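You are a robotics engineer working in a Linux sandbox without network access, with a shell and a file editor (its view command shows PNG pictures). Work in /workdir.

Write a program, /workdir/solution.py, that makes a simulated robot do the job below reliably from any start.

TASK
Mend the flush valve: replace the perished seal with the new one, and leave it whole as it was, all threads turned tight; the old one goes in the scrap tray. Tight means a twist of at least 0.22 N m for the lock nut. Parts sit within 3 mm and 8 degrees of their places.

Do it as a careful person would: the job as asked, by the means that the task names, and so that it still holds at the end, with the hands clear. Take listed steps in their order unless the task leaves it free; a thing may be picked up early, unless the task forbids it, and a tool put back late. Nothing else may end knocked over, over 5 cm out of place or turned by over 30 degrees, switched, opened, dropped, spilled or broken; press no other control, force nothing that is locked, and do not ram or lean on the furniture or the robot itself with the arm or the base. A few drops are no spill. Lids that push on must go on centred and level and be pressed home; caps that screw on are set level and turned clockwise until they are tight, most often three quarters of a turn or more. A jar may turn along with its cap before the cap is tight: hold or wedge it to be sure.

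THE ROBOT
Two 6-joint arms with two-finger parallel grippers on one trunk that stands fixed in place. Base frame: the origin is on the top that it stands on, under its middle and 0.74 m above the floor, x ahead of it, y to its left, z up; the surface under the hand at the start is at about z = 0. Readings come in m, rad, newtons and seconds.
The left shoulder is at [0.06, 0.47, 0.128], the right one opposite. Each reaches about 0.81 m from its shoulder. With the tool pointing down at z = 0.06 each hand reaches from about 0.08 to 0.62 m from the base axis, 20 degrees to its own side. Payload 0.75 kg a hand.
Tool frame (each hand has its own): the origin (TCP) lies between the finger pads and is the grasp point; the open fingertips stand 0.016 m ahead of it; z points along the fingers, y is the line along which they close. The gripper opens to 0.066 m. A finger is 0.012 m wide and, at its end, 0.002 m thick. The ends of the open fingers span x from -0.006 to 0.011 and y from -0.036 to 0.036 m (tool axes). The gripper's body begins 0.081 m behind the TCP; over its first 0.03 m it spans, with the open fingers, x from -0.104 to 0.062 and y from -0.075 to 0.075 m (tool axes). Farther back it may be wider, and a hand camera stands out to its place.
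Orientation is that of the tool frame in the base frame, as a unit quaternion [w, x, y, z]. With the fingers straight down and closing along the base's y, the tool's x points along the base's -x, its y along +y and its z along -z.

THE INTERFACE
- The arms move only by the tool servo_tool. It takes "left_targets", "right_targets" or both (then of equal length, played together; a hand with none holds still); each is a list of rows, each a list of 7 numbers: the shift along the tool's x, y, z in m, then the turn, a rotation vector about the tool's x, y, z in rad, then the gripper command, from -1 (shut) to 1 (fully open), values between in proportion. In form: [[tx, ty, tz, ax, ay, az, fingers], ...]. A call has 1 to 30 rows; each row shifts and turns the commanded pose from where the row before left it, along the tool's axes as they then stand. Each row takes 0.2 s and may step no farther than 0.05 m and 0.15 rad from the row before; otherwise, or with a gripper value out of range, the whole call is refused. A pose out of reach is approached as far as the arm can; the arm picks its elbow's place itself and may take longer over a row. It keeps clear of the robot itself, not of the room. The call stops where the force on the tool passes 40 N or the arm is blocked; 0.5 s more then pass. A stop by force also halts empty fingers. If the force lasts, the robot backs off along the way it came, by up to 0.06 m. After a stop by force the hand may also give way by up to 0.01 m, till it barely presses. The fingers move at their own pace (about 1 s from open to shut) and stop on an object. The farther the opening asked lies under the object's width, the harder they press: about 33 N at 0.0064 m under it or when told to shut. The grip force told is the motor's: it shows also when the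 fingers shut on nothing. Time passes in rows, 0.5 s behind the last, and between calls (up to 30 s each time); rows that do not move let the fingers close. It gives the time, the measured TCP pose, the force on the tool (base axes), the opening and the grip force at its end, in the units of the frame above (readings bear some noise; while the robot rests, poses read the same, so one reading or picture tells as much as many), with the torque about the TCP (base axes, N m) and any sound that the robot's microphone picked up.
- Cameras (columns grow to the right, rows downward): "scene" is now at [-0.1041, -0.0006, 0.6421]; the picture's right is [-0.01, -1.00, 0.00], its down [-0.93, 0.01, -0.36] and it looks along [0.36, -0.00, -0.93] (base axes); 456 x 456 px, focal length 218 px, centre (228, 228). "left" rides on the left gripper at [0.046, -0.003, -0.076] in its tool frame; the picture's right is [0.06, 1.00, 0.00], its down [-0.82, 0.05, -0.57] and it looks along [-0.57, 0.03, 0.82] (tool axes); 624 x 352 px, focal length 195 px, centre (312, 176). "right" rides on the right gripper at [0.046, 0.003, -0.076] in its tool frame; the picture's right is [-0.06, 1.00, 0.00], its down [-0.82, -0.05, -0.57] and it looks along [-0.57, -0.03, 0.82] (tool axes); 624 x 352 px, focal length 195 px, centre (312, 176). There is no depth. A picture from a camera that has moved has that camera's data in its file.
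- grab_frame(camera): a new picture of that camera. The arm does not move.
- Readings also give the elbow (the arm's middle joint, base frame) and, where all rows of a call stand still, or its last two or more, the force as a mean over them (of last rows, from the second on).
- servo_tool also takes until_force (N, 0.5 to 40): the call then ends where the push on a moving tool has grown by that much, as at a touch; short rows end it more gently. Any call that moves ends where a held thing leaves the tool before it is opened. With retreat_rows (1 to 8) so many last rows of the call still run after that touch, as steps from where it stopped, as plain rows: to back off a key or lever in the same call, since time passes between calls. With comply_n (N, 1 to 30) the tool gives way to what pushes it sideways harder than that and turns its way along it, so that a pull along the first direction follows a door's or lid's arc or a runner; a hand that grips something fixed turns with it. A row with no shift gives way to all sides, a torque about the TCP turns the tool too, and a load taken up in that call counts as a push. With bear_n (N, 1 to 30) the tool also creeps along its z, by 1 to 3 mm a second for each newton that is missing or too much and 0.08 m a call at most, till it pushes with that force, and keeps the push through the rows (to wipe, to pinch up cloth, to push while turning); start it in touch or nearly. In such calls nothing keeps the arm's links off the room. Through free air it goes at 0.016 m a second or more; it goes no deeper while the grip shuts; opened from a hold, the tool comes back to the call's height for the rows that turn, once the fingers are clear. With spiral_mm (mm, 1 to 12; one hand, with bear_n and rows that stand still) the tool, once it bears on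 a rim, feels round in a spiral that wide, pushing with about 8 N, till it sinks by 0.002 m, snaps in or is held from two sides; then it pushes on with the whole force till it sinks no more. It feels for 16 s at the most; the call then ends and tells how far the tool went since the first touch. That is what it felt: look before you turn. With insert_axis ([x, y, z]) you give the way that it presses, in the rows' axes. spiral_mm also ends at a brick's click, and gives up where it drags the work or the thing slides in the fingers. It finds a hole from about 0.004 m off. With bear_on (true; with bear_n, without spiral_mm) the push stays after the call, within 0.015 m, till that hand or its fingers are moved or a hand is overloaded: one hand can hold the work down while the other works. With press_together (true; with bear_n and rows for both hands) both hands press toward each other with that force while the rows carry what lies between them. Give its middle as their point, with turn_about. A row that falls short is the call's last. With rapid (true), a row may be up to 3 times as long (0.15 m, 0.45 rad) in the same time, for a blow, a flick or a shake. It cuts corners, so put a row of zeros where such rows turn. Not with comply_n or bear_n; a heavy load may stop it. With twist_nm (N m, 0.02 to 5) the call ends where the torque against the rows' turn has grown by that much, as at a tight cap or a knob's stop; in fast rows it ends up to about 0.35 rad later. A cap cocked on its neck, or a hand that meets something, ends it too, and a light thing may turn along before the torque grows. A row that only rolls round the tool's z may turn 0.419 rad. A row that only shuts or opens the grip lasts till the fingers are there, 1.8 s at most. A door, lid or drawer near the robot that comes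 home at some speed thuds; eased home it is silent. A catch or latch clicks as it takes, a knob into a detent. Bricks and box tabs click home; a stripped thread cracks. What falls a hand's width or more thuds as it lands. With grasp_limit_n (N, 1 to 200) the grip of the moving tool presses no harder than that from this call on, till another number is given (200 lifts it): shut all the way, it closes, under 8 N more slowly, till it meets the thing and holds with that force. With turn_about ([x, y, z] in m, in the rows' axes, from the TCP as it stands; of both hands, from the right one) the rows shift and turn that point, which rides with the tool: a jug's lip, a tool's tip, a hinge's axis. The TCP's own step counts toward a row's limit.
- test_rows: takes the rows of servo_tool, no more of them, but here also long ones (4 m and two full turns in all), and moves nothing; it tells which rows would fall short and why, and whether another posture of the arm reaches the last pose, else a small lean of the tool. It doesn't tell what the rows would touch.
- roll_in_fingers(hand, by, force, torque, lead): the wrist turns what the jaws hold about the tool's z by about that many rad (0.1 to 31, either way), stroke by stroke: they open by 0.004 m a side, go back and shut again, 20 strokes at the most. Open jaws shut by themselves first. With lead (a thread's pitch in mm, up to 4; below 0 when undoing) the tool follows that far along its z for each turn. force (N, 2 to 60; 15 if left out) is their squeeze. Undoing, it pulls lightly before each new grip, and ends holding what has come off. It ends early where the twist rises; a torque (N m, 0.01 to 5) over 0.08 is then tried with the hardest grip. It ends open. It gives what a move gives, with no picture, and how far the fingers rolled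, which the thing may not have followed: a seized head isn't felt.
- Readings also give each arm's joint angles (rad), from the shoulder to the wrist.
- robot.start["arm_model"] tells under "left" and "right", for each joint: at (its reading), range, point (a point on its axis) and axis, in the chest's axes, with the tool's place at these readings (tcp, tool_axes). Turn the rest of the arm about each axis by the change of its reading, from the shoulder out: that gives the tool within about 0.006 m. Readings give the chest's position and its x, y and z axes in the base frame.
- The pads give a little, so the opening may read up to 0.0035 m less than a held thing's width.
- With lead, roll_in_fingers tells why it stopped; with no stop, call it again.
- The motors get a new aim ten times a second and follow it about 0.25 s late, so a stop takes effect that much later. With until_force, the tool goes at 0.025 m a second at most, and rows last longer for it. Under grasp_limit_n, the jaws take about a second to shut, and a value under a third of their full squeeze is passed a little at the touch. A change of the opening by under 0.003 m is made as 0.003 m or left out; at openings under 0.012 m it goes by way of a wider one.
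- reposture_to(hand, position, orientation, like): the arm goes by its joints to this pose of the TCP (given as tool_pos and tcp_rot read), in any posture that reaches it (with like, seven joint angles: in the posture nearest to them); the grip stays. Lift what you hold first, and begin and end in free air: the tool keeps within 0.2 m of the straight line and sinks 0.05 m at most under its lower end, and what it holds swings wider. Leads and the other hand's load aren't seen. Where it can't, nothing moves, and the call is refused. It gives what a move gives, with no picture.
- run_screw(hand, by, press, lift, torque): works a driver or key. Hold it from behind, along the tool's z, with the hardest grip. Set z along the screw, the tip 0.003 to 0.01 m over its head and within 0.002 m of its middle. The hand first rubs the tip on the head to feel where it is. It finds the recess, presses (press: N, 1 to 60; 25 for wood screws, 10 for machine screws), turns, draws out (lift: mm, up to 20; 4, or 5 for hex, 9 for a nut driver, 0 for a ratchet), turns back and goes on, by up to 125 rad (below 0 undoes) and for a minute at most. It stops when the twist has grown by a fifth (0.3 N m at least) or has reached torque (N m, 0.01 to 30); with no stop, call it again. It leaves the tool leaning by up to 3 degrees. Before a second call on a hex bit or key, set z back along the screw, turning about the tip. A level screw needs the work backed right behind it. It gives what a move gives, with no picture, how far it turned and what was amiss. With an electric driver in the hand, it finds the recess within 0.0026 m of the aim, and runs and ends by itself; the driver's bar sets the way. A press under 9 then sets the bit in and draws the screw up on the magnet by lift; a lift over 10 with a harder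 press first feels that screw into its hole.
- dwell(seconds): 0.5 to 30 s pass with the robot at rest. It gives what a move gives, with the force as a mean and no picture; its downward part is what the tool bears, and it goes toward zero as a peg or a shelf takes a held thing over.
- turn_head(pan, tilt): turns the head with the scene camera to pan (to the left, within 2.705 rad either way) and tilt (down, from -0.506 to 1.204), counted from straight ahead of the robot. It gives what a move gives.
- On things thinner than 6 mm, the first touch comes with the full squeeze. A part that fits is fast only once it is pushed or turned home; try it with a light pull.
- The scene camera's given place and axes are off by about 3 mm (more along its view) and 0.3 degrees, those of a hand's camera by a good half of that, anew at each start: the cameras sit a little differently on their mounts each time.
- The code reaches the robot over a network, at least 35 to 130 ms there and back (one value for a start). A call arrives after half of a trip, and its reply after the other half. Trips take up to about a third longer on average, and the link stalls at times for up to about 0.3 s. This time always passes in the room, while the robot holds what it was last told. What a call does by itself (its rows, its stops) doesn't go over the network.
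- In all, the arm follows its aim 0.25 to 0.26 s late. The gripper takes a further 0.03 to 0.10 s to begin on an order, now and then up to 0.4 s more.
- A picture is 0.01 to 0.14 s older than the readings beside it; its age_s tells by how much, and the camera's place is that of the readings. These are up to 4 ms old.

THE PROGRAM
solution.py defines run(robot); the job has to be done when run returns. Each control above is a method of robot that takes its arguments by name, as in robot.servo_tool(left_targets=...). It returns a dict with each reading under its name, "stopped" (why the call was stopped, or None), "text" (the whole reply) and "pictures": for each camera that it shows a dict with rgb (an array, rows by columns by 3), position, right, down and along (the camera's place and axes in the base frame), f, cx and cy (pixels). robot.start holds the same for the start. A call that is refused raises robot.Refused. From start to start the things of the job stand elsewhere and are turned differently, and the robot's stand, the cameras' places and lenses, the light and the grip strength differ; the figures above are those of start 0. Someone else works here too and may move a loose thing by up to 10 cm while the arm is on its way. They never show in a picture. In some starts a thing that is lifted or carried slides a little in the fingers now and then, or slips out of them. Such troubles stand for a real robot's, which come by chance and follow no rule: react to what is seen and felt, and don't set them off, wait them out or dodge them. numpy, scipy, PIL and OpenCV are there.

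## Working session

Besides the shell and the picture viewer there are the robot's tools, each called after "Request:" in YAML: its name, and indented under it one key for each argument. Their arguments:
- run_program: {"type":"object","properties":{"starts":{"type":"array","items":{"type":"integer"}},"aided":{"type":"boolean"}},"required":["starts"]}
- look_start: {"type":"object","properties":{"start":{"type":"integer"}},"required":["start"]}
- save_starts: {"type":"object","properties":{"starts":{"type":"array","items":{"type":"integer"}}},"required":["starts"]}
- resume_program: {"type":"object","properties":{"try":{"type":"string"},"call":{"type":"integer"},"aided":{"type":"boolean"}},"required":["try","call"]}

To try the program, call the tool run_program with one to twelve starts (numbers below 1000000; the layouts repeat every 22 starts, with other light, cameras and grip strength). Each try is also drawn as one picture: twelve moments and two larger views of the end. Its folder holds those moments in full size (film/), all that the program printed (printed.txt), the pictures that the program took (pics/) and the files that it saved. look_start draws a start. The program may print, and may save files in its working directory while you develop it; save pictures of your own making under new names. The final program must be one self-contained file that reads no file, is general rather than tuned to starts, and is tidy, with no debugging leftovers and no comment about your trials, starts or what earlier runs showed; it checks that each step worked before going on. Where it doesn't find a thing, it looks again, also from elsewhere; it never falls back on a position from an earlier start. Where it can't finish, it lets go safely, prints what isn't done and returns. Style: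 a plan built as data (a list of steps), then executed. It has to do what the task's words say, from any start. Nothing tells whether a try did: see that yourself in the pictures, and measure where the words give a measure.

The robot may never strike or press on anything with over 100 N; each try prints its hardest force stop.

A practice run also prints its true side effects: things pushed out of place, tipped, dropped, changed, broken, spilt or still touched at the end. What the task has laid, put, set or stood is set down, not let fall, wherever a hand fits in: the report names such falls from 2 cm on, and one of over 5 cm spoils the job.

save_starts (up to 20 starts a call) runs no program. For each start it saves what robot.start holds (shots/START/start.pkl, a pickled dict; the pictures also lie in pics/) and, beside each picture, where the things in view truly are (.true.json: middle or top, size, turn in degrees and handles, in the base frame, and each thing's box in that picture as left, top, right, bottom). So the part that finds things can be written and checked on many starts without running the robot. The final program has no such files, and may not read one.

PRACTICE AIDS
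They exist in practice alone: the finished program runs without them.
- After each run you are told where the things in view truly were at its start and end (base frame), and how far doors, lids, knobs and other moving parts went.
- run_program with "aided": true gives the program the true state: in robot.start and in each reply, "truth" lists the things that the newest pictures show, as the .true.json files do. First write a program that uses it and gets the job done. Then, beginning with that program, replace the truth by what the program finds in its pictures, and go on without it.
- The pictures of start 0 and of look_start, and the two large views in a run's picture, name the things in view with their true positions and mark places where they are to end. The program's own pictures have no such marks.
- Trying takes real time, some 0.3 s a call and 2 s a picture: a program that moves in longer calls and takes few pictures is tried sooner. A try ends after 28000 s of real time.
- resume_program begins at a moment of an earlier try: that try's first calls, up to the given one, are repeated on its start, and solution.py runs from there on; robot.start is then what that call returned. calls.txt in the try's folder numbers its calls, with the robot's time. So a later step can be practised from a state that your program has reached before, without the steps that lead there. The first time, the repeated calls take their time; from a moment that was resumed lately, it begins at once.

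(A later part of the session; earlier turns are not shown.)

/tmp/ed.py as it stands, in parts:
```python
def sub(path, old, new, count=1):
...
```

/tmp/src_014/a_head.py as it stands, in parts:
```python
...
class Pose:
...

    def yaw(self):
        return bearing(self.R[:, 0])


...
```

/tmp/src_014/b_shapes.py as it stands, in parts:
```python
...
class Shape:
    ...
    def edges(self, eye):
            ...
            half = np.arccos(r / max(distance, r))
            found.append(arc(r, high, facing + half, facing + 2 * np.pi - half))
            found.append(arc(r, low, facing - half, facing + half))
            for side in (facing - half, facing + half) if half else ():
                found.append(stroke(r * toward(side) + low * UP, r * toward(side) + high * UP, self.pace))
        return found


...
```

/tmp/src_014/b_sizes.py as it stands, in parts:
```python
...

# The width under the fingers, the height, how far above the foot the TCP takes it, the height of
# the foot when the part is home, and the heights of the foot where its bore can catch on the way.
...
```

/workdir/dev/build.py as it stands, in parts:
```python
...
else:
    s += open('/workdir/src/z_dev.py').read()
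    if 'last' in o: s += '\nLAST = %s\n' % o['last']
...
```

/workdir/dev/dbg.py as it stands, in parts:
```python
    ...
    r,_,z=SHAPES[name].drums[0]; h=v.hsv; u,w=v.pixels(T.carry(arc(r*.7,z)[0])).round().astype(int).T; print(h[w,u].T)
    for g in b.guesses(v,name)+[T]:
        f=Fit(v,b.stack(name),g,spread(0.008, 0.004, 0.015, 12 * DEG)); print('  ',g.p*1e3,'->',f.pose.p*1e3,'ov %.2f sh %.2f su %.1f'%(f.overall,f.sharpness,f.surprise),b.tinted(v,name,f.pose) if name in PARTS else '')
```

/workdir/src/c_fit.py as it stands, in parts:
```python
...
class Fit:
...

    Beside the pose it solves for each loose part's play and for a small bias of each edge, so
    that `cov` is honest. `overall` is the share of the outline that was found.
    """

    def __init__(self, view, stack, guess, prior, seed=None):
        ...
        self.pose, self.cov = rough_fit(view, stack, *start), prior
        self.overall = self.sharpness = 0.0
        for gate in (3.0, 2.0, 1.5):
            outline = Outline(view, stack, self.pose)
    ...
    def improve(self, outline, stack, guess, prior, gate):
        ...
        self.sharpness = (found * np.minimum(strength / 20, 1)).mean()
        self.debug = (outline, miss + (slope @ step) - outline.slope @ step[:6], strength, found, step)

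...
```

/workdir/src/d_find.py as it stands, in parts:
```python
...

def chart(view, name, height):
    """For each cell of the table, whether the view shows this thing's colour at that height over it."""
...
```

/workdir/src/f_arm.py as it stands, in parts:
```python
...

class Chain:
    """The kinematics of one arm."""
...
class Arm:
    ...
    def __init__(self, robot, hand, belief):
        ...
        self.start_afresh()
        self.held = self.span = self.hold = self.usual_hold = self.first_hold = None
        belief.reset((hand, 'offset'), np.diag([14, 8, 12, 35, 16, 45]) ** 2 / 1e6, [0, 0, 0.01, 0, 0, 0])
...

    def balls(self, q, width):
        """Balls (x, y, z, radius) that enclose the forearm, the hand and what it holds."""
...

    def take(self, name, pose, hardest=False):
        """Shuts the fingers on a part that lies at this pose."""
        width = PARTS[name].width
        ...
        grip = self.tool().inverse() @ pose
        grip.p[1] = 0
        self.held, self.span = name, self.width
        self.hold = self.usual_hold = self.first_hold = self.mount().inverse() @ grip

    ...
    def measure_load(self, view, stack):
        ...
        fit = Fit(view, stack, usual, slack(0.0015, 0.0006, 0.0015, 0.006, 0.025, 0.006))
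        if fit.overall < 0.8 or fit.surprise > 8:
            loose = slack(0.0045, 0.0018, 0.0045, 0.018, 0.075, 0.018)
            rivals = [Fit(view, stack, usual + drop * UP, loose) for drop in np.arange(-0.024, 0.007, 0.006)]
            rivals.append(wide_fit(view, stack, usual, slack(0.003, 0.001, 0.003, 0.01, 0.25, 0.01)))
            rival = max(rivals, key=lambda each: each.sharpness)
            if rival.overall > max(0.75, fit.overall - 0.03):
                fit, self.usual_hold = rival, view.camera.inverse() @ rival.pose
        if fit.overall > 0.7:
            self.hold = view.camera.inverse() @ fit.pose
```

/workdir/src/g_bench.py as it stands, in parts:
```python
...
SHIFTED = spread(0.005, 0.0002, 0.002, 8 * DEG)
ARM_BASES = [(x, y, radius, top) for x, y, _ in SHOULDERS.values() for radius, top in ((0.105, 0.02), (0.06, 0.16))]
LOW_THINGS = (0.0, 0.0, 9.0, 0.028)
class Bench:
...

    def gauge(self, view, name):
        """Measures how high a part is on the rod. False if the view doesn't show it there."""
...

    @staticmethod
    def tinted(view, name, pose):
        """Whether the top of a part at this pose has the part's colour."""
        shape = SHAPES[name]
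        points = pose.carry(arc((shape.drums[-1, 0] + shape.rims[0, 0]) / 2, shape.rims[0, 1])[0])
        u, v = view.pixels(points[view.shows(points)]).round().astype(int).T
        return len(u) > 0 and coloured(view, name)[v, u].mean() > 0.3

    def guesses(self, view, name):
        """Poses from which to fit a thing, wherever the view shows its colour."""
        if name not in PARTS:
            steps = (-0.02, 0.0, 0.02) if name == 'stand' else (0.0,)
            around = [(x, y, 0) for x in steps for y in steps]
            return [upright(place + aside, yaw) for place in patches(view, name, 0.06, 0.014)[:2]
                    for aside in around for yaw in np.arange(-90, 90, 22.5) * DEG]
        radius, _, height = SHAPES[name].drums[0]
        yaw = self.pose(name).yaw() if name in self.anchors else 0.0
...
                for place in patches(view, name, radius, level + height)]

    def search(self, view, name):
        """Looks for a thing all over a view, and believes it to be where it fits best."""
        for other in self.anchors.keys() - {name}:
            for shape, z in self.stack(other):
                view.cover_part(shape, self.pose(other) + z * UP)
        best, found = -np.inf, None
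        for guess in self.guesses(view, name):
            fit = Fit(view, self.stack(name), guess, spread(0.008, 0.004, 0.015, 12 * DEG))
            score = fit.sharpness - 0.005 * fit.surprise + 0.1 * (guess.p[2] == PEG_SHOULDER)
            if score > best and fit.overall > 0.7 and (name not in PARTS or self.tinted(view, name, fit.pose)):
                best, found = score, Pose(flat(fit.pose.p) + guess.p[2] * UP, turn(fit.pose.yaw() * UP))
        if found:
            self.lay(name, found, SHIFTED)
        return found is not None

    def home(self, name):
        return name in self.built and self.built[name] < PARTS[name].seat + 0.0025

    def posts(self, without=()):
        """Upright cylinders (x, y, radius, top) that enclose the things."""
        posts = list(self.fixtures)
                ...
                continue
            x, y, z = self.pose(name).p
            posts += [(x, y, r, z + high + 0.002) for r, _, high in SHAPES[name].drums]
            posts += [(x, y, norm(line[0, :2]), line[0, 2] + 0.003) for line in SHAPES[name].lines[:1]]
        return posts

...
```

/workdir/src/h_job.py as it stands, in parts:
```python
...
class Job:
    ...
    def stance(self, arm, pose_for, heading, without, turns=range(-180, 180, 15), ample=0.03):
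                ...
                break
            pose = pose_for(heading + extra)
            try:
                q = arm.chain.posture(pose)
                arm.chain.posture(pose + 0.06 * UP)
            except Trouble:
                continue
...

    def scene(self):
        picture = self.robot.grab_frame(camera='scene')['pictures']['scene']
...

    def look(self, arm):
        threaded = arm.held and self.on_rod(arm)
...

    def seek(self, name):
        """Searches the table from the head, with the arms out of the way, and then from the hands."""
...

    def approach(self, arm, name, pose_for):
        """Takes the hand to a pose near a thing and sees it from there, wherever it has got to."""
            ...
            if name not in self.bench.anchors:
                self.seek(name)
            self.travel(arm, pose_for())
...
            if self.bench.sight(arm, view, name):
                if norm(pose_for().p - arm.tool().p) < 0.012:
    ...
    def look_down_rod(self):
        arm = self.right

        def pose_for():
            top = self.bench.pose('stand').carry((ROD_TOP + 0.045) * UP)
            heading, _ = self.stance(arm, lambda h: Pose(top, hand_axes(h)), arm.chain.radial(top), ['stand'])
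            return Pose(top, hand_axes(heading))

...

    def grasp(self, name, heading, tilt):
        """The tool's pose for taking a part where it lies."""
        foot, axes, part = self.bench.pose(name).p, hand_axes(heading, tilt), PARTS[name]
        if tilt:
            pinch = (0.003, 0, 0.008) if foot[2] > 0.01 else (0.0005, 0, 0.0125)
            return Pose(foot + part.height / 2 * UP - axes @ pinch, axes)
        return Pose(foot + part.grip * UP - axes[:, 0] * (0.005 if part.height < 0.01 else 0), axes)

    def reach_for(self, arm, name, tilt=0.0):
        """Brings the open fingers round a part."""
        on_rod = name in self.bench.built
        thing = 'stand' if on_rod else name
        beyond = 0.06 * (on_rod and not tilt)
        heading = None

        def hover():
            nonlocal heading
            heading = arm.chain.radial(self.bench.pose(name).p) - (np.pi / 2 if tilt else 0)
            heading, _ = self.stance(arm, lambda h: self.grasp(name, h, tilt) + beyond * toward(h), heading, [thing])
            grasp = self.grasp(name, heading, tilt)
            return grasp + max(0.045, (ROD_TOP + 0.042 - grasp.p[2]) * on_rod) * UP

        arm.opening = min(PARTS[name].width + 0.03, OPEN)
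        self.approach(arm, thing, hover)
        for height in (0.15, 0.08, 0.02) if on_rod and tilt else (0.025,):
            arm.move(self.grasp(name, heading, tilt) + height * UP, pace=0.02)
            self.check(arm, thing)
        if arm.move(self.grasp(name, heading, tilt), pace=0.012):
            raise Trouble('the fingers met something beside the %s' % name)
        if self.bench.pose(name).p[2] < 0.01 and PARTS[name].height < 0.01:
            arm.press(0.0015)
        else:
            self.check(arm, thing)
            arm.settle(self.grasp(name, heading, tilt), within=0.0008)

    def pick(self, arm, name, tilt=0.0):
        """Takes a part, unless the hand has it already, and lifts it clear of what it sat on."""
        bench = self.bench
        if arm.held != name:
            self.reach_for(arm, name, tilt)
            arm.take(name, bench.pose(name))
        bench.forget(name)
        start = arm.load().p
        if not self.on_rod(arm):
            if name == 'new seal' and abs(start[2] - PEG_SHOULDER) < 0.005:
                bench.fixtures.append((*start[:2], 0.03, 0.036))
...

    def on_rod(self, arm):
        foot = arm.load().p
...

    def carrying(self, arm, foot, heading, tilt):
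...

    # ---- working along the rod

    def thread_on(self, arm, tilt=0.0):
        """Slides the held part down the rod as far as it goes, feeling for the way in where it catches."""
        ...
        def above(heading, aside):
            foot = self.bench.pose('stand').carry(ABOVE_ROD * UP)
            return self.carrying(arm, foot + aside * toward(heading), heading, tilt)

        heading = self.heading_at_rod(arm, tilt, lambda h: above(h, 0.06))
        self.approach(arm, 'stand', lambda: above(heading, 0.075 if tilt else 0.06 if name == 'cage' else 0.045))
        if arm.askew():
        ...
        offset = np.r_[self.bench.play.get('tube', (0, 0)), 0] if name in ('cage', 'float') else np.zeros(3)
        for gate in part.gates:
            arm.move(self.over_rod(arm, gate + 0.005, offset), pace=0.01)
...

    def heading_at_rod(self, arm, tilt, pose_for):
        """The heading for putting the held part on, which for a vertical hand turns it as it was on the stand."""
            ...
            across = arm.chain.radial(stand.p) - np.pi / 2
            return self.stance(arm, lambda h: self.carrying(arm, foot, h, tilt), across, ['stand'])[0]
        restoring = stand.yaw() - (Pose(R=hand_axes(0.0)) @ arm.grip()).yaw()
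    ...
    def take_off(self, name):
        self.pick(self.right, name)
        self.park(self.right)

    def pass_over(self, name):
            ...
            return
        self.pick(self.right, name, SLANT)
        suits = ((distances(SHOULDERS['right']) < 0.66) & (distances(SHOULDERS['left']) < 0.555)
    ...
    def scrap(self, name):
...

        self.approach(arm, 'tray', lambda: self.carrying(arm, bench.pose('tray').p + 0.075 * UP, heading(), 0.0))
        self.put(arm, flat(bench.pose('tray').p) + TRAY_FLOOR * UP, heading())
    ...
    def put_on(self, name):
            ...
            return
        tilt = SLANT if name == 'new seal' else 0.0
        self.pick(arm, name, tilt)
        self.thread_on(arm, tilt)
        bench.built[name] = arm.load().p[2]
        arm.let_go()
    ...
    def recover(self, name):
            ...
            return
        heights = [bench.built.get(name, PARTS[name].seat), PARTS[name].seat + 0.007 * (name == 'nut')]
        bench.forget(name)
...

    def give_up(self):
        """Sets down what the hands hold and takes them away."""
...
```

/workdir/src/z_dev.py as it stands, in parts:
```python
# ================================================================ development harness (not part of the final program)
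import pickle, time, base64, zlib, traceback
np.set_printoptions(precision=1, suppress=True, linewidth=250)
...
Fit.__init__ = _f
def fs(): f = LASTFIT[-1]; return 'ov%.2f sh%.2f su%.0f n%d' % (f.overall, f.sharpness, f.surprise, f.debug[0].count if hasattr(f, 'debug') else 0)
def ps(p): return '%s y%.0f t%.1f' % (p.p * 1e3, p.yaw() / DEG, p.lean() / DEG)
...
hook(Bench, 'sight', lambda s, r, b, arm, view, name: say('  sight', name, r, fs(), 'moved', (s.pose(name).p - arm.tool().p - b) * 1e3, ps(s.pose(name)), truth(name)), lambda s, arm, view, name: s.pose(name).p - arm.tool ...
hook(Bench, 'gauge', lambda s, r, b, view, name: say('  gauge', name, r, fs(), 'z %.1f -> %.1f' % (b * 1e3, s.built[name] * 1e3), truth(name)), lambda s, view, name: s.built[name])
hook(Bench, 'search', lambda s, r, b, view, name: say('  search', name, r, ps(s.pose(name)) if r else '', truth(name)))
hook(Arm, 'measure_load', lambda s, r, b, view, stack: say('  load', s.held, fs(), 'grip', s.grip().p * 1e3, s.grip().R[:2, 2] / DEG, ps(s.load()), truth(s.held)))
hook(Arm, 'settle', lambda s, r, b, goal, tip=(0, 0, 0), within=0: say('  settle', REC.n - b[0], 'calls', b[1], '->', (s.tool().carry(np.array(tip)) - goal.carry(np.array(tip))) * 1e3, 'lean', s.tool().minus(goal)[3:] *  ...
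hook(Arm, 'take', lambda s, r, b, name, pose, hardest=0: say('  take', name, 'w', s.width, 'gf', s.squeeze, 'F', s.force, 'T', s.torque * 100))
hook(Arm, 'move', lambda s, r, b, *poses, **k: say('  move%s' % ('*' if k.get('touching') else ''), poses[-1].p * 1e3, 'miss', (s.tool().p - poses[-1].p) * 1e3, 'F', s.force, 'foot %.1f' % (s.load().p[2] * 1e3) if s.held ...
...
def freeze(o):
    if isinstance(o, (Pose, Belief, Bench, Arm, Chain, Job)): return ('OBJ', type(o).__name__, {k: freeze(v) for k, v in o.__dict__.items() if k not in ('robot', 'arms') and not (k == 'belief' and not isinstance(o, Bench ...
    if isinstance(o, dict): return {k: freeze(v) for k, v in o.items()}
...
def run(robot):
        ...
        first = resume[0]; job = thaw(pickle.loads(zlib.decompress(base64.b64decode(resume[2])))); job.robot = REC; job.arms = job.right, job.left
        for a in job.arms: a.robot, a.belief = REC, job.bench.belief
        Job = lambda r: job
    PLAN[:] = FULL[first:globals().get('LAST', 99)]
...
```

View /tmp/show.png

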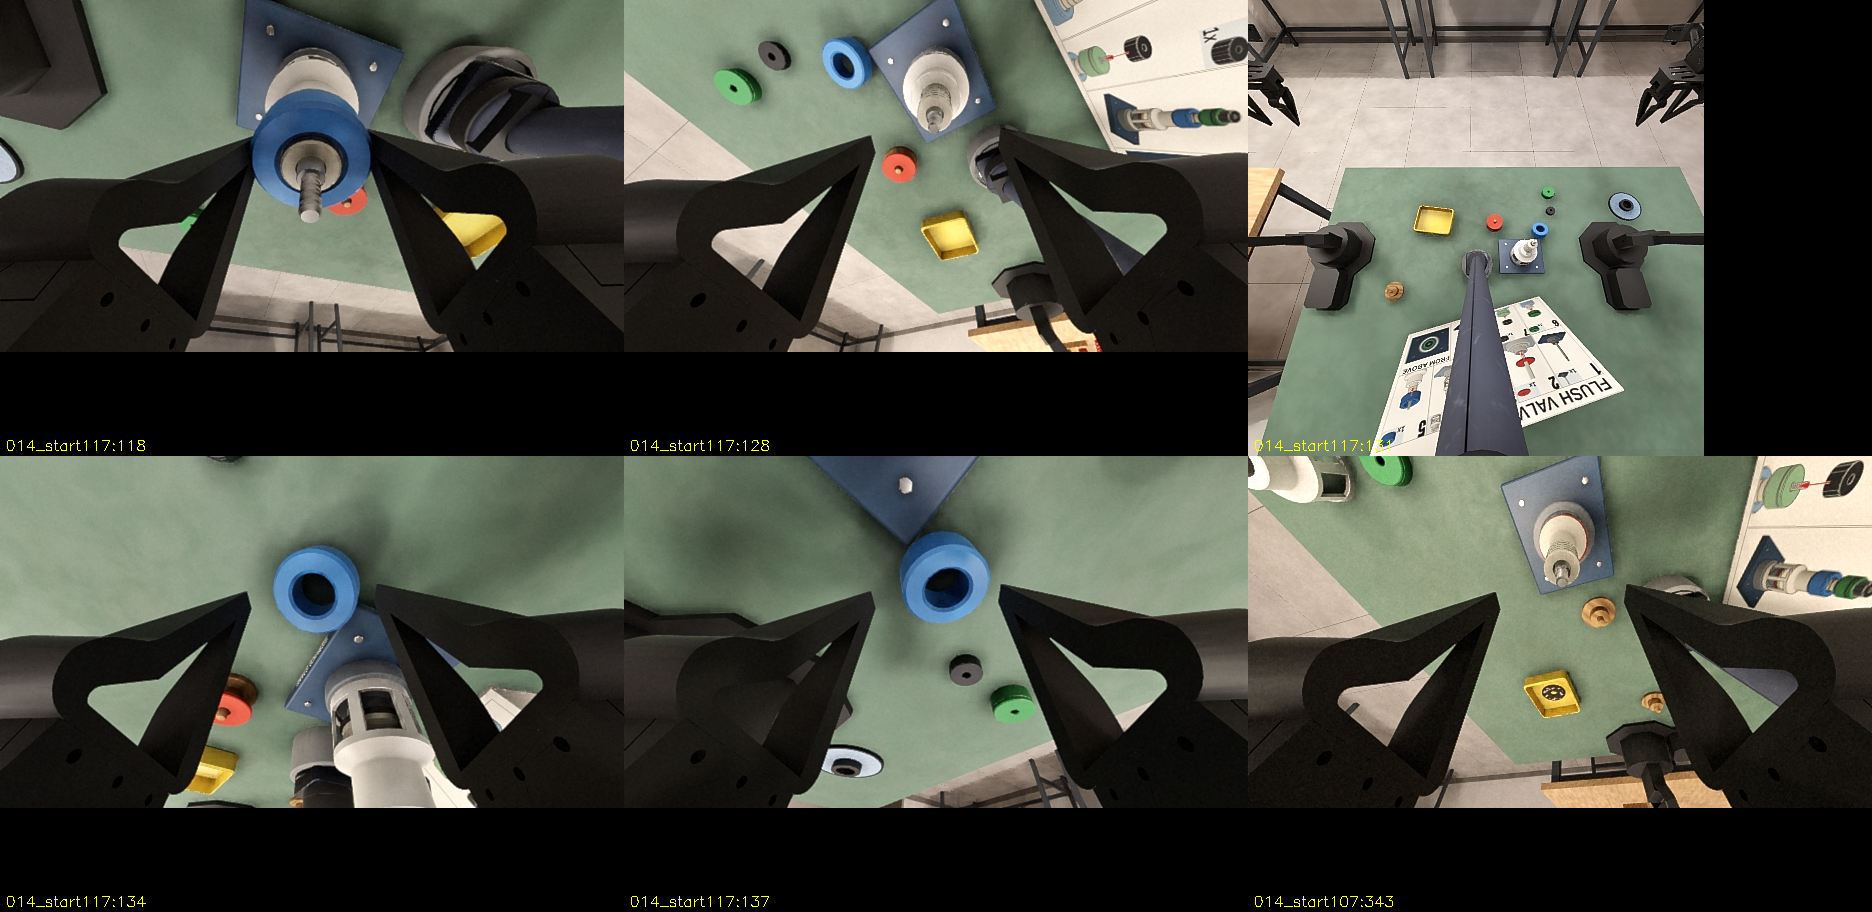

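```bash
cd /workdir; export OMP_NUM_THREADS=1 OPENBLAS_NUM_THREADS=1; cat > /tmp/e8.py <<'E'
exec(open('/tmp/ed.py').read())
H, P, A, J, S, B, D, F = 'src/a_head.py', 'src/b_shapes.py', 'src/f_arm.py', 'src/h_job.py', 'src/b_sizes.py', 'src/g_bench.py', 'src/d_find.py', 'src/c_fit.py'
def between(path, a, b, new):
    s = open(path).read(); i = s.index(a); j = s.index(b, i); open(path, 'w').write(s[:i] + new + s[j:])
sub(H, """    def yaw(self):""", """    def tipping(self):
        \"\"\"The shortest turn that takes the vertical to the z axis.\"\"\"
        return turn(self.lean() * toward(bearing(self.R[:, 2]) + np.pi / 2))

    def yaw(self):""")
sub(P, """            found.append(arc(r, high, facing + half, facing + 2 * np.pi - half))
            found.append(arc(r, low, facing - half, facing + half))
            for side in (facing - half, facing + half) if half else ():
""", """            near, far = (facing - half, facing + half), (facing + half, facing + 2 * np.pi - half)
            found.append(arc(r, high, *(far if eye[2] > high else near)))
            found.append(arc(r, low, *(far if eye[2] < low else near)))
            for side in near if half else ():
""")
between(S, "# The width under", "ROD_TOP", """# The width under the fingers and the height; how far above the foot the TCP takes it from above, and
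# the fingertips take it at a slant; the height of the foot when the part is home, and the heights of
# the foot where its bore can catch on the way there.
Part = namedtuple('Part', 'width height grip waist seat gates')
PARTS = {
    'old seal': Part(0.058, 0.0045, 0.0150, 0.0022, 0.0563, (0.188, 0.167)),
    'new seal': Part(0.058, 0.0045, 0.0150, 0.0022, 0.0563, (0.188, 0.167)),
    'tube': Part(0.027, 0.100, 0.089, 0.080, 0.0608, (0.188,)),
    'cage': Part(0.048, 0.080, 0.083, 0.068, 0.034, (0.114,)),
    'float': Part(0.056, 0.024, 0.021, 0.012, 0.114, (0.161,)),
    'head': Part(0.046, 0.020, 0.020, 0.010, 0.153, (0.188,)),
    'nut': Part(0.032, 0.014, 0.0195, 0.007, 0.173, (0.188,)),
}
""")
sub(F, """`overall` is the share of the outline that was found.
""", """`overall` is the share of the outline that was found, `sharpness` the same
    with faint edges counting less, and `evidence` a sum for comparing different outlines.
""")
sub(F, """        self.overall = self.sharpness = 0.0
        for gate""", """        for gate""")
sub(F, "                self.overall = self.sharpness = 0.0\n", "                self.overall = self.sharpness = self.evidence = 0.0\n")
sub(F, """        self.debug = (""", """        self.evidence = outline.count * (self.overall - 0.67)
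        self.debug = (""")

sub(B, "ARM_BASES =", "TUMBLED = spread(0.005, 0.005, 4 * DEG, 4 * DEG)\nARM_BASES =")
between(B, "    def gauge(", "    def home(", '''    def fit_on_rod(self, view, name):
        """The fit of a part near the height where it is believed to be, if the view shows it there."""
        shape = SHAPES[name]
        fit = Fit(view, [(shape, 0.0), *self.screens(name, self.built[name])], self.pose(name),
                  spread(shape.play + 0.0003, 0.002, 0.006, 0.05))
        return fit if fit.overall > 0.65 and fit.surprise < 50 and tinted(view, name, fit.pose) else None

    def gauge(self, view, name):
        """Measures how high a part is on the rod. False if the view doesn't show it there."""
        fit = self.fit_on_rod(view, name)
        if fit:
            self.built[name] = max(self.built[name] + fit.delta[2], PARTS[name].seat)
        return fit is not None

    def search_rod(self, view, name):
        """Believes a part to be on the rod if the valve's outline fits better with it, at some height, than without."""
        def evidence():
            return Fit(view, self.stack('stand'), self.pose('stand'), spread(0.001, 0.001, 0.003, 0.01)).evidence

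        self.forget(name)
        best, found, part = evidence(), None, PARTS[name]
        for height in np.arange(part.seat, part.gates[0] + 0.001, 0.003):
            self.built[name] = height
            if self.gauge(view, name) and evidence() > best:
                best, found = evidence(), self.built[name]
        self.forget(name)
        if found:
            self.built[name] = found

    def standing(self, view, name):
        """Poses from which to fit a thing that stands level, wherever the view shows its colour."""
        if name not in PARTS:
            steps = (-0.02, 0.0, 0.02) if name == 'stand' else (0.0,)
            around = [(x, y, 0) for x in steps for y in steps]
            return [upright(place + aside, yaw) for place in patches(view, name, 0.06, 0.014)[:2]
                    for aside in around for yaw in np.arange(-90, 90, 22.5) * DEG]
        radius, _, top = SHAPES[name].drums[0]
        yaw = self.pose(name).yaw() if name in self.anchors else 0.0
        return [upright(place + level * UP, yaw) for level in ((0.0, PEG_SHOULDER) if name == 'new seal' else (0.0,))
                for place in patches(view, name, radius, level + top)]

    @staticmethod
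    def fallen(view, name):
        """The same, with covariances, for a part that stands on something, leans or lies on its side."""
        radius, _, top = SHAPES[name].drums[0]
        for lean, count, along, rise in ((0.0, 1, top, top + 0.013), (0.3, 6, top, top + 0.008),
                                         (0.7, 8, top, 0.75 * top + 0.65 * radius),
                                         (1.62, 12, PARTS[name].height / 2, 0.85 * radius)):
            for place in patches(view, name, radius, rise):
                for heading in np.arange(count) * 2 * np.pi / count:
                    axes = turn(lean * toward(heading))
                    yield (Pose(place + rise * UP - along * axes[:, 2], axes),
                           carried(spread(0.35 * radius, 0.005, 0.1, 0.18), -along * axes[:, 2]))

    def search(self, view, name):
        """Looks for a thing all over a view, and believes it to be where it fits best."""
        for other in self.anchors.keys() - {name}:
            for shape, z in self.stack(other):
                view.cover_part(shape, self.pose(other) @ Pose(z * UP))
        finds = []

        def plausible(fit):
            return fit.overall > 0.7 and (name not in PARTS or tinted(view, name, fit.pose))

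        for guess in self.standing(view, name):
            fit = Fit(view, self.stack(name), guess, spread(0.008, 0.004, 0.015, 12 * DEG))
            if plausible(fit) and (name not in PARTS or abs(fit.delta[2]) < 0.008):
                level = upright(flat(fit.pose.p) + guess.p[2] * UP, fit.pose.yaw())
                finds.append((fit.sharpness - 0.005 * fit.surprise + 0.1 * (guess.p[2] > 0), level, SHIFTED))
        for guess, prior in self.fallen(view, name) if name in PARTS else ():
            fit = Fit(view, self.stack(name), guess, prior)
            if plausible(fit):
                finds.append((fit.sharpness - 0.005 * fit.surprise - 0.1, fit.pose, TUMBLED))
        if finds:
            self.lay(name, *max(finds, key=lambda find: find[0])[1:])
        return bool(finds)

''')
between(B, "            x, y, z = self.pose(name).p\n", "        return posts", '''            pose = self.pose(name)
            for r, low, high in SHAPES[name].drums:
                for x, y, z in pose.carry(np.outer((low, high), UP)):
                    posts.append((x, y, r, z + r * np.sin(pose.lean()) + 0.002))
            posts += [(*pose.p[:2], norm(line[0, :2]), line[0, 2] + 0.003) for line in SHAPES[name].lines[:1]]
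''')
sub(D, "def chart(", '''def tinted(view, name, pose):
    """Whether the picture has a part's colour where it would show the part at this pose."""
    shape = SHAPES[name]
    points = pose.carry(arc((shape.drums[-1, 0] + shape.rims[0, 0]) / 2, PARTS[name].waist)[0])
    u, v = view.pixels(points[view.shows(points)]).round().astype(int).T
    return len(u) > 0 and coloured(view, name)[v, u].mean() > 0.3


def chart(''')

sub(A, "self.held = self.span = self.hold", "self.held = self.span = self.tilt = self.hold")
sub(A, """    def take(self, name, pose, hardest=False):
        \"\"\"Shuts the fingers on a part that lies at this pose.\"\"\"""", """    def take(self, name, pose, tilt=0.0, hardest=False):
        \"\"\"Shuts the fingers on a part that lies at this pose, the hand being tilted so far from its axis.\"\"\"""")
sub(A, """        grip.p[1] = 0
        self.held, self.span = name, self.width
""", """        grip.p[1] -= grip.carry(PARTS[name].waist * UP)[1]
        self.held, self.span, self.tilt = name, self.width, tilt
""")
between(A, "        if fit.overall < 0.8 or fit.surprise > 8:", "        if fit.overall > 0.7:", '''        if fit.overall < 0.8 or fit.surprise > 8:
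            loose = slack(0.0045, 0.0018, 0.0045, 0.012, 0.04, 0.012)
            slid = max((Fit(view, stack, usual + drop * UP, loose) for drop in np.arange(-0.024, 0.007, 0.006)),
                       key=lambda each: each.sharpness)
            swung = wide_fit(view, stack, usual, slack(0.003, 0.001, 0.003, 0.01, 0.25, 0.01))
            rival = swung if swung.overall > slid.overall + 0.12 else slid
            if rival.overall > max(0.75, fit.overall - 0.03):
                fit, self.usual_hold = rival, view.camera.inverse() @ rival.pose
        self.debug = fit
''')
sub(A, """    def balls(self, q, width):""", """    def headroom(self, pose):
        \"\"\"How far the hand's body is above the table.\"\"\"
        return (pose.carry(HAND_BALLS[:, :3] * MM)[:, 2] - HAND_BALLS[:, 3] * MM).min()

    def balls(self, q, width):""") if 0 else None
sub(A, "class Chain:", '''def headroom(tool):
    """How far the hand's body is above the table."""
    return (tool.carry(HAND_BALLS[:, :3] * MM)[:, 2] - HAND_BALLS[:, 3] * MM).min()


class Chain:''')

sub(J, """            pose = pose_for(heading + extra)
            try:
""", """            pose = pose_for(heading + extra)
            if headroom(pose) < 0.006:
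                continue
            try:
""")
between(J, "    def scene(self):", "    def look(self, arm):", '''    def scene(self, pan=0.0):
        self.robot.turn_head(pan=pan, tilt=1.2)
        picture = self.robot.grab_frame(camera='scene')['pictures']['scene']
        return View(picture, camera_pose(picture))

''')
between(J, "    def seek(self", "    def approach(", '''    def look_from(self, arm, place, tilt=0.0):
        heading, _ = self.stance(arm, lambda h: Pose(place, hand_axes(h, tilt)), arm.chain.radial(place), ())
        self.travel(arm, Pose(place, hand_axes(heading, tilt)))
        return self.look(arm)

    def outlooks(self):
        """Views of the table from the head, with the arms out of the way, and then from the hands."""
        for pan in (0.0, -0.6, 0.6):
            for arm in self.arms:
                self.withdraw(arm)
            yield self.scene(pan)
        for x, y in ((0.3, -0.35), (0.15, -0.27), (0.26, -0.15), (0.02, -0.25)):
            yield self.look_from(self.right, np.array([x, y, 0.26]), 0.3)
        self.withdraw(self.right)
        yield self.look_from(self.left, np.array([0.28, 0.2, 0.26]), 0.3)

    def examine(self, name):
        """Looks down on a part from a safe height to see how it lies."""
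        place = flat(self.bench.pose(name).carry(PARTS[name].height / 2 * UP))
        arm, other = self.arms if norm(place - SHOULDERS['right']) < 0.6 else self.arms[::-1]
        self.withdraw(other)
        for height in (0.07 + PARTS[name].height, 0.24):
            with suppress(Trouble):
                if self.bench.search(self.look_from(arm, place + height * UP), name):
                    return True
        return False

    def seek(self, name):
        for view in self.outlooks():
            if self.bench.search(view, name) and (name not in PARTS or self.examine(name)):
                return
        if name in PARTS:
            self.bench.forget(name)
        raise Trouble('the %s was not found' % name)

''')
sub(J, """                self.seek(name)
            self.travel(arm, pose_for())
""", """                self.seek(name)
            self.withdraw(self.left if arm is self.right else self.right)
            self.travel(arm, pose_for())
""")
between(J, "    def grasp(self", "    def on_rod(", '''    def grasp(self, name, heading, tilt):
        """The tool's pose for taking a part where it lies, tilted this far from the part's axis."""
        pose, part = self.bench.pose(name), PARTS[name]
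        axes = pose.tipping() @ hand_axes(heading, tilt)
        if tilt:
            waist = pose.carry(part.waist * UP)
            return Pose(waist - axes @ ((0.003, 0, 0.008) if waist[2] > 0.011 else (0.0005, 0, 0.0125)), axes)
        return Pose(pose.carry(part.grip * UP) - axes[:, 0] * (0.005 if part.height < 0.01 else 0), axes)

    def choose_grasp(self, arm, name, wanted):
        """Heading and tilt for taking a part: the tilt that is wanted, unless the way it lies forbids it."""
        pose, on_rod = self.bench.pose(name), name in self.bench.built
        askance = np.sin(pose.lean()) > 0.13
        turns = [a for a in range(-180, 180, 15) if abs(np.sin(a * DEG) * np.sin(pose.lean())) <= 0.13]
        others = (0, -25, 25, -50, 42) + (-70, -90) * (PARTS[name].height > 0.05)
        tilts = [wanted] * (not askance) + [angle * DEG for angle in others if not on_rod]
        choices = []
        for tilt in tilts:
            heading = bearing(pose.R[:, 2]) if askance else arm.chain.radial(pose.p) - (np.pi / 2 if tilt else 0)
            beyond = 0.06 * (on_rod and not tilt)
            with suppress(Trouble):
                heading, room = self.stance(arm, lambda h: self.grasp(name, h, tilt) + beyond * toward(h), heading,
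                                            ['stand' if on_rod else name], turns)
                choices.append((room, heading, tilt))
                if room > 0.003:
                    break
        if not choices:
            raise Trouble('the %s hand cannot get at the %s' % (arm.hand, name))
        return max(choices)[1:]

    def reach_for(self, arm, name, wanted=0.0):
        """Brings the open fingers round a part. Returns the tilt that the hand has to it."""
        on_rod = name in self.bench.built
        thing = 'stand' if on_rod else name
        heading = tilt = None

        def hover():
            nonlocal heading, tilt
            heading, tilt = self.choose_grasp(arm, name, wanted)
            grasp = self.grasp(name, heading, tilt)
            return grasp + max(0.045, (ROD_TOP + 0.042 - grasp.p[2]) * on_rod) * UP

        arm.opening = min(PARTS[name].width + 0.03, OPEN)
        self.approach(arm, thing, hover)
        for height in (0.15, 0.08, 0.02) if on_rod and tilt else (0.025,):
            if self.grasp(name, heading, tilt).p[2] + height < arm.tool().p[2]:
                arm.move(self.grasp(name, heading, tilt) + height * UP, pace=0.02)
                self.check(arm, thing)
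        if arm.move(self.grasp(name, heading, tilt), pace=0.012):
            raise Trouble('the fingers met something beside the %s' % name)
        if self.bench.pose(name).p[2] < 0.004 and PARTS[name].height < 0.01:
            arm.press(0.0015)
        else:
            self.check(arm, thing)
            arm.settle(self.grasp(name, heading, tilt), within=0.0008)
        return tilt

    def pick(self, arm, name, tilt=0.0):
        """Takes a part at this tilt and lifts it. One that can only be taken otherwise is stood in the open first."""
        for _ in range(3):
            if arm.held != name:
                taken_at = self.reach_for(arm, name, tilt)
                arm.take(name, self.bench.pose(name), taken_at)
            if arm.tilt == tilt:
                self.lift(arm)
                return
            self.park(arm)
        raise Trouble('the %s cannot be taken' % name)

    def lift(self, arm):
        """Lifts the held part clear of what it sat on."""
        bench, name, start = self.bench, arm.held, arm.load().p
        bench.forget(name)
        if not self.on_rod(arm):
            if name == 'new seal' and abs(start[2] - PEG_SHOULDER) < 0.005:
                bench.fixtures.append((*start[:2], 0.03, 0.036))
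            arm.move(arm.tool() + 0.03 * UP, pace=0.01)
            self.look(arm)
            return
        bench.belief.loosen('stand', SETTLED * 0.2)
        for stride in [0.02] + [0.04 if arm.tilt else 0.2] * 7:
            height = min(arm.load().p[2] + stride, ABOVE_ROD)
            arm.move(self.over_rod(arm, height), pace=0.006 if arm.tilt else 0.01)
            if arm.load().p[2] < height - 0.006:
                arm.relax()
                raise Trouble('the %s sticks on the rod' % name)
            view = self.look(arm)
            if arm.load().p[2] > ABOVE_ROD - 0.008:
                return
            if arm.tilt:
                bench.sight(arm, view, 'stand')
        raise Trouble('the %s does not come off the rod' % name)

''')
between(J, "    def carrying(self", "    # ---- working along", '''    @staticmethod
    def carrying(arm, foot, heading):
        """The tool's pose that has the held part's foot here, and rights the part if it leans a little."""
        axes, grip = hand_axes(heading, arm.tilt), arm.grip()
        righting = np.cross(axes @ grip.R[:, 2], UP)
        limit = 3 * DEG if arm.tilt and PARTS[arm.held].height < 0.01 else 8 * DEG
        axes = turn(righting / max(norm(righting) / limit, 1)) @ axes
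        return Pose(foot - axes @ grip.p, axes)

    def put(self, arm, foot, heading):
        """Stands the held part on a level surface and sees that it stays there."""
        name = arm.held
        self.travel(arm, self.carrying(arm, foot, heading) + 0.022 * UP)
        self.look(arm)
        goal = self.carrying(arm, foot, heading)
        rim = arm.grip().carry(arc(SHAPES[name].drums[0, 0], 0.0)[0])
        lowest = goal.carry(np.vstack([rim, both_fingers(FINGERTIP, arm.width) * MM]))[:, 2].min()
        goal = goal + max(foot[2] - lowest, 0) * UP
        arm.move(goal + 0.004 * UP, pace=0.01)
        arm.move(goal + -0.0015 * UP, pace=0.003, touching=True)
        if arm.tool().p[2] > goal.p[2] + 0.010:
            self.bench.room[distances(foot) < 0.04] = 0
            raise Trouble('something is in the way of the %s' % name)
        load = arm.load()
        self.bench.lay(name, upright(flat(load.p) + foot[2] * UP, load.yaw()), spread(0.003, 0.0003, 0.003, 0))
        arm.let_go()
        arm.move(arm.tool() + 0.035 * UP, pace=0.015)
        self.check(arm, name)

    def put_aside(self, arm, cost, room):
        """Puts the held part on the bare spot of least cost where there is room for the hand."""
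        for spot in self.bench.free_spots(cost, room):
            try:
                heading, spare = self.stance(arm, lambda h: self.carrying(arm, spot, h),
                                             arm.chain.radial(spot) - (np.pi / 2 if arm.tilt > 0 else 0), ())
            except Trouble:
                continue
            if spare > 0.015:
                self.put(arm, spot, heading)
                return
        raise Trouble('there is no room for the %s' % arm.held)

    def park(self, arm):
        """Lifts the held part and puts it down on the arm's side of the stand, well within its reach."""
        self.lift(arm)
        stand, shoulder = self.bench.pose('stand').p, SHOULDERS[arm.hand]
        awkward = np.maximum(abs(distances(shoulder) - 0.335) - 0.095, 0)
        aside = (CELLS[..., 1] - stand[1]) * np.sign(shoulder[1])
        suits = (awkward < 0.06) & (distances(stand) > 0.2) & (aside > 0.13) & (CELLS[..., 0] > 0.12)
        cost = np.where(suits, distances(stand) + 2 * awkward, np.inf)
        self.put_aside(arm, cost, SHAPES[arm.held].drums[0, 0] + 0.035)

''')
sub(J, "def thread_on(self, arm, tilt=0.0):", "def thread_on(self, arm):")
sub(J, "foot + aside * toward(heading), heading, tilt)", "foot + aside * toward(heading), heading)")
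sub(J, "self.heading_at_rod(arm, tilt, lambda", "self.heading_at_rod(arm, lambda")
sub(J, "0.075 if tilt else", "0.075 if arm.tilt else")
sub(J, "def heading_at_rod(self, arm, tilt, pose_for):", "def heading_at_rod(self, arm, pose_for):")
sub(J, """        if tilt:
            foot = stand""", """        if arm.tilt:
            foot = stand""")
sub(J, "self.carrying(arm, foot, h, tilt), across", "self.carrying(arm, foot, h), across")
sub(J, """        self.pick(self.right, name)
        self.park(self.right)
""", """        arm = self.right
        if arm.held != name:
            tilt = self.reach_for(arm, name)
            arm.take(name, self.bench.pose(name), tilt)
        self.park(arm)
""")
sub(J, "self.pick(self.right, name, SLANT)", "self.pick(self.right, name, self.right.tilt if self.right.held else SLANT * (name in bench.built))")
sub(J, "0.075 * UP, heading(), 0.0))", "0.075 * UP, heading()))")
sub(J, """        tilt = SLANT if name == 'new seal' else 0.0
        self.pick(arm, name, tilt)
        self.thread_on(arm, tilt)
""", """        self.pick(arm, name, SLANT if name == 'new seal' else 0.0)
        self.thread_on(arm)
""")
between(J, "        heights = [bench.built.get(name", "    def give_up", '''        bench.forget(name)
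        bench.search_rod(self.look_down_rod(), name)

''')
sub('src/z_dev.py', "def fs(): f = LASTFIT[-1];", "def fs(f=None): f = f or LASTFIT[-1];")
sub('src/z_dev.py', "say('  load', s.held, fs(),", "say('  load', s.held, fs(s.debug),")
sub('src/z_dev.py', "lambda s, r, b, name, pose, hardest=0: say('  take', name,", "lambda s, r, b, name, pose, tilt=0, hardest=0: say('  take', name, 'tilt %.0f' % (tilt / DEG),")
sub('src/z_dev.py', "if k not in ('robot', 'arms')", "if k not in ('robot', 'arms', 'debug')")
sub('src/z_dev.py', "hook(Bench, 'gauge', lambda s, r, b, view, name: say(", "hook(Bench, 'search_rod', lambda s, r, b, view, name: say('  search_rod', name, s.built.get(name), truth(name)))\nhook(Bench, 'gauge', lambda s, r, b, view, name: sys._getframe(2).f_code.co_name == 'search_rod' or say(")
sub('src/z_dev.py', "import pickle, time,", "import sys, pickle, time,")
sub('src/z_dev.py', "        for a in job.arms: a.robot, a.belief = REC, job.bench.belief\n", "        for a in job.arms: a.robot, a.belief = REC, job.bench.belief; a.__dict__.setdefault('tilt', 0.0)\n")
sub('dev/dbg.py', "b.guesses(v,name)", "b.standing(v,name)"); sub('dev/dbg.py', "b.tinted(", "tinted(")
E
python3 /tmp/e8.py && G="RESULT\|MOCK\|While\|Not done\|Error\|File\|line"; (python3 dev/mock.py 0 slips="{'tube':[0.01,9,0.1],'new seal':[0.05],'old seal':[0.3]}" | grep "$G" > /tmp/o1) & python3 dev/mock.py 12,3 | grep "$G"; wait; cat /tmp/o1
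```

```text
RESULT 12 hard 8 t 505 mast 34@14 table 22@8 things 11@6 cage yaw -121 old seal [-0.4 -1.3  3. ]
While trying to put on the float: the float does not go down the rod.
While trying to put on the float: the float does not go down the rod.
While trying to put on the float: the float does not go down the rod.
RESULT 3 hard 18 t 605 mast 38@3 table 20@8 things 12@11 cage yaw 1 old seal [-1.   0.5  3. ]
MOCK: tube fell 13 mm
While trying to take off the tube: the tube slipped out of the fingers.
MOCK: old seal fell 123 mm
While trying to put the old seal in the scrap tray: the old seal slipped out of the fingers.
MOCK: new seal fell 76 mm
While trying to put the old seal in the scrap tray: the old seal slipped out of the fingers.
While trying to put the old seal in the scrap tray: the old seal could not be made out.
While trying to put the old seal in the scrap tray: the old seal could not be made out.
While trying to put the old seal in the scrap tray: the old seal could not be made out.
While trying to put the old seal in the scrap tray: the old seal could not be made out.
Not done: put the old seal in the scrap tray; put on the new seal; put on the tube; put on the cage; put on the float; put on the head; screw the nut on tight.
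RESULT 0 hard 5 t 983 mast 20@3 table 72@8 things 11@6 cage yaw -18 old seal [  -4.8 -133.9    0. ] new seal [158.  121.6 -56.3] tube [ 120.7 -542.9  -60.8] cage [ 285.1 -311.5  -34. ] float [ 244.5 -220.1 -114. ] head [ 250.2 -131.3 -153. ] nut [ 175.1 -131.5 -173. ]
```

```bash
cd /workdir; ls; wc -l src/*; ls runs | tail -30; ls dev
```

```text
alltruth.txt
dev
pics
runs
shots
solution.py
src
start0
  116 src/a_head.py
   52 src/b_shapes.py
   45 src/b_sizes.py
  185 src/c_fit.py
   60 src/d_find.py
   43 src/e_belief.py
  344 src/f_arm.py
  166 src/g_bench.py
  598 src/h_job.py
  101 src/z_dev.py
 1710 total
012_start0
012_start10
012_start12
012_start20
012_start3
012_start7
013_start11
013_start13
013_start14
013_start15
013_start16
013_start2
013_start20
013_start4
013_start5
013_start6
013_start8
013_start9
014_start103
014_start105
014_start106
014_start107
014_start108
014_start109
014_start110
014_start111
014_start113
014_start117
014_start120
014_start99
arm2.py
build.py
cases.py
col2.py
colstat.py
dbg.py
e1.py
e2.py
e3.py
e4.py
e5.py
e6.py
ef.py
fingers.npy
fingers.py
h.py
jd.py
kin.py
lenient.py
lib0.py
lib1.py
loads.py
mock.py
mont.py
raw.py
rec.py
show.py
tp.py
ts.py
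tsearch.py
tune.py
views.py
```

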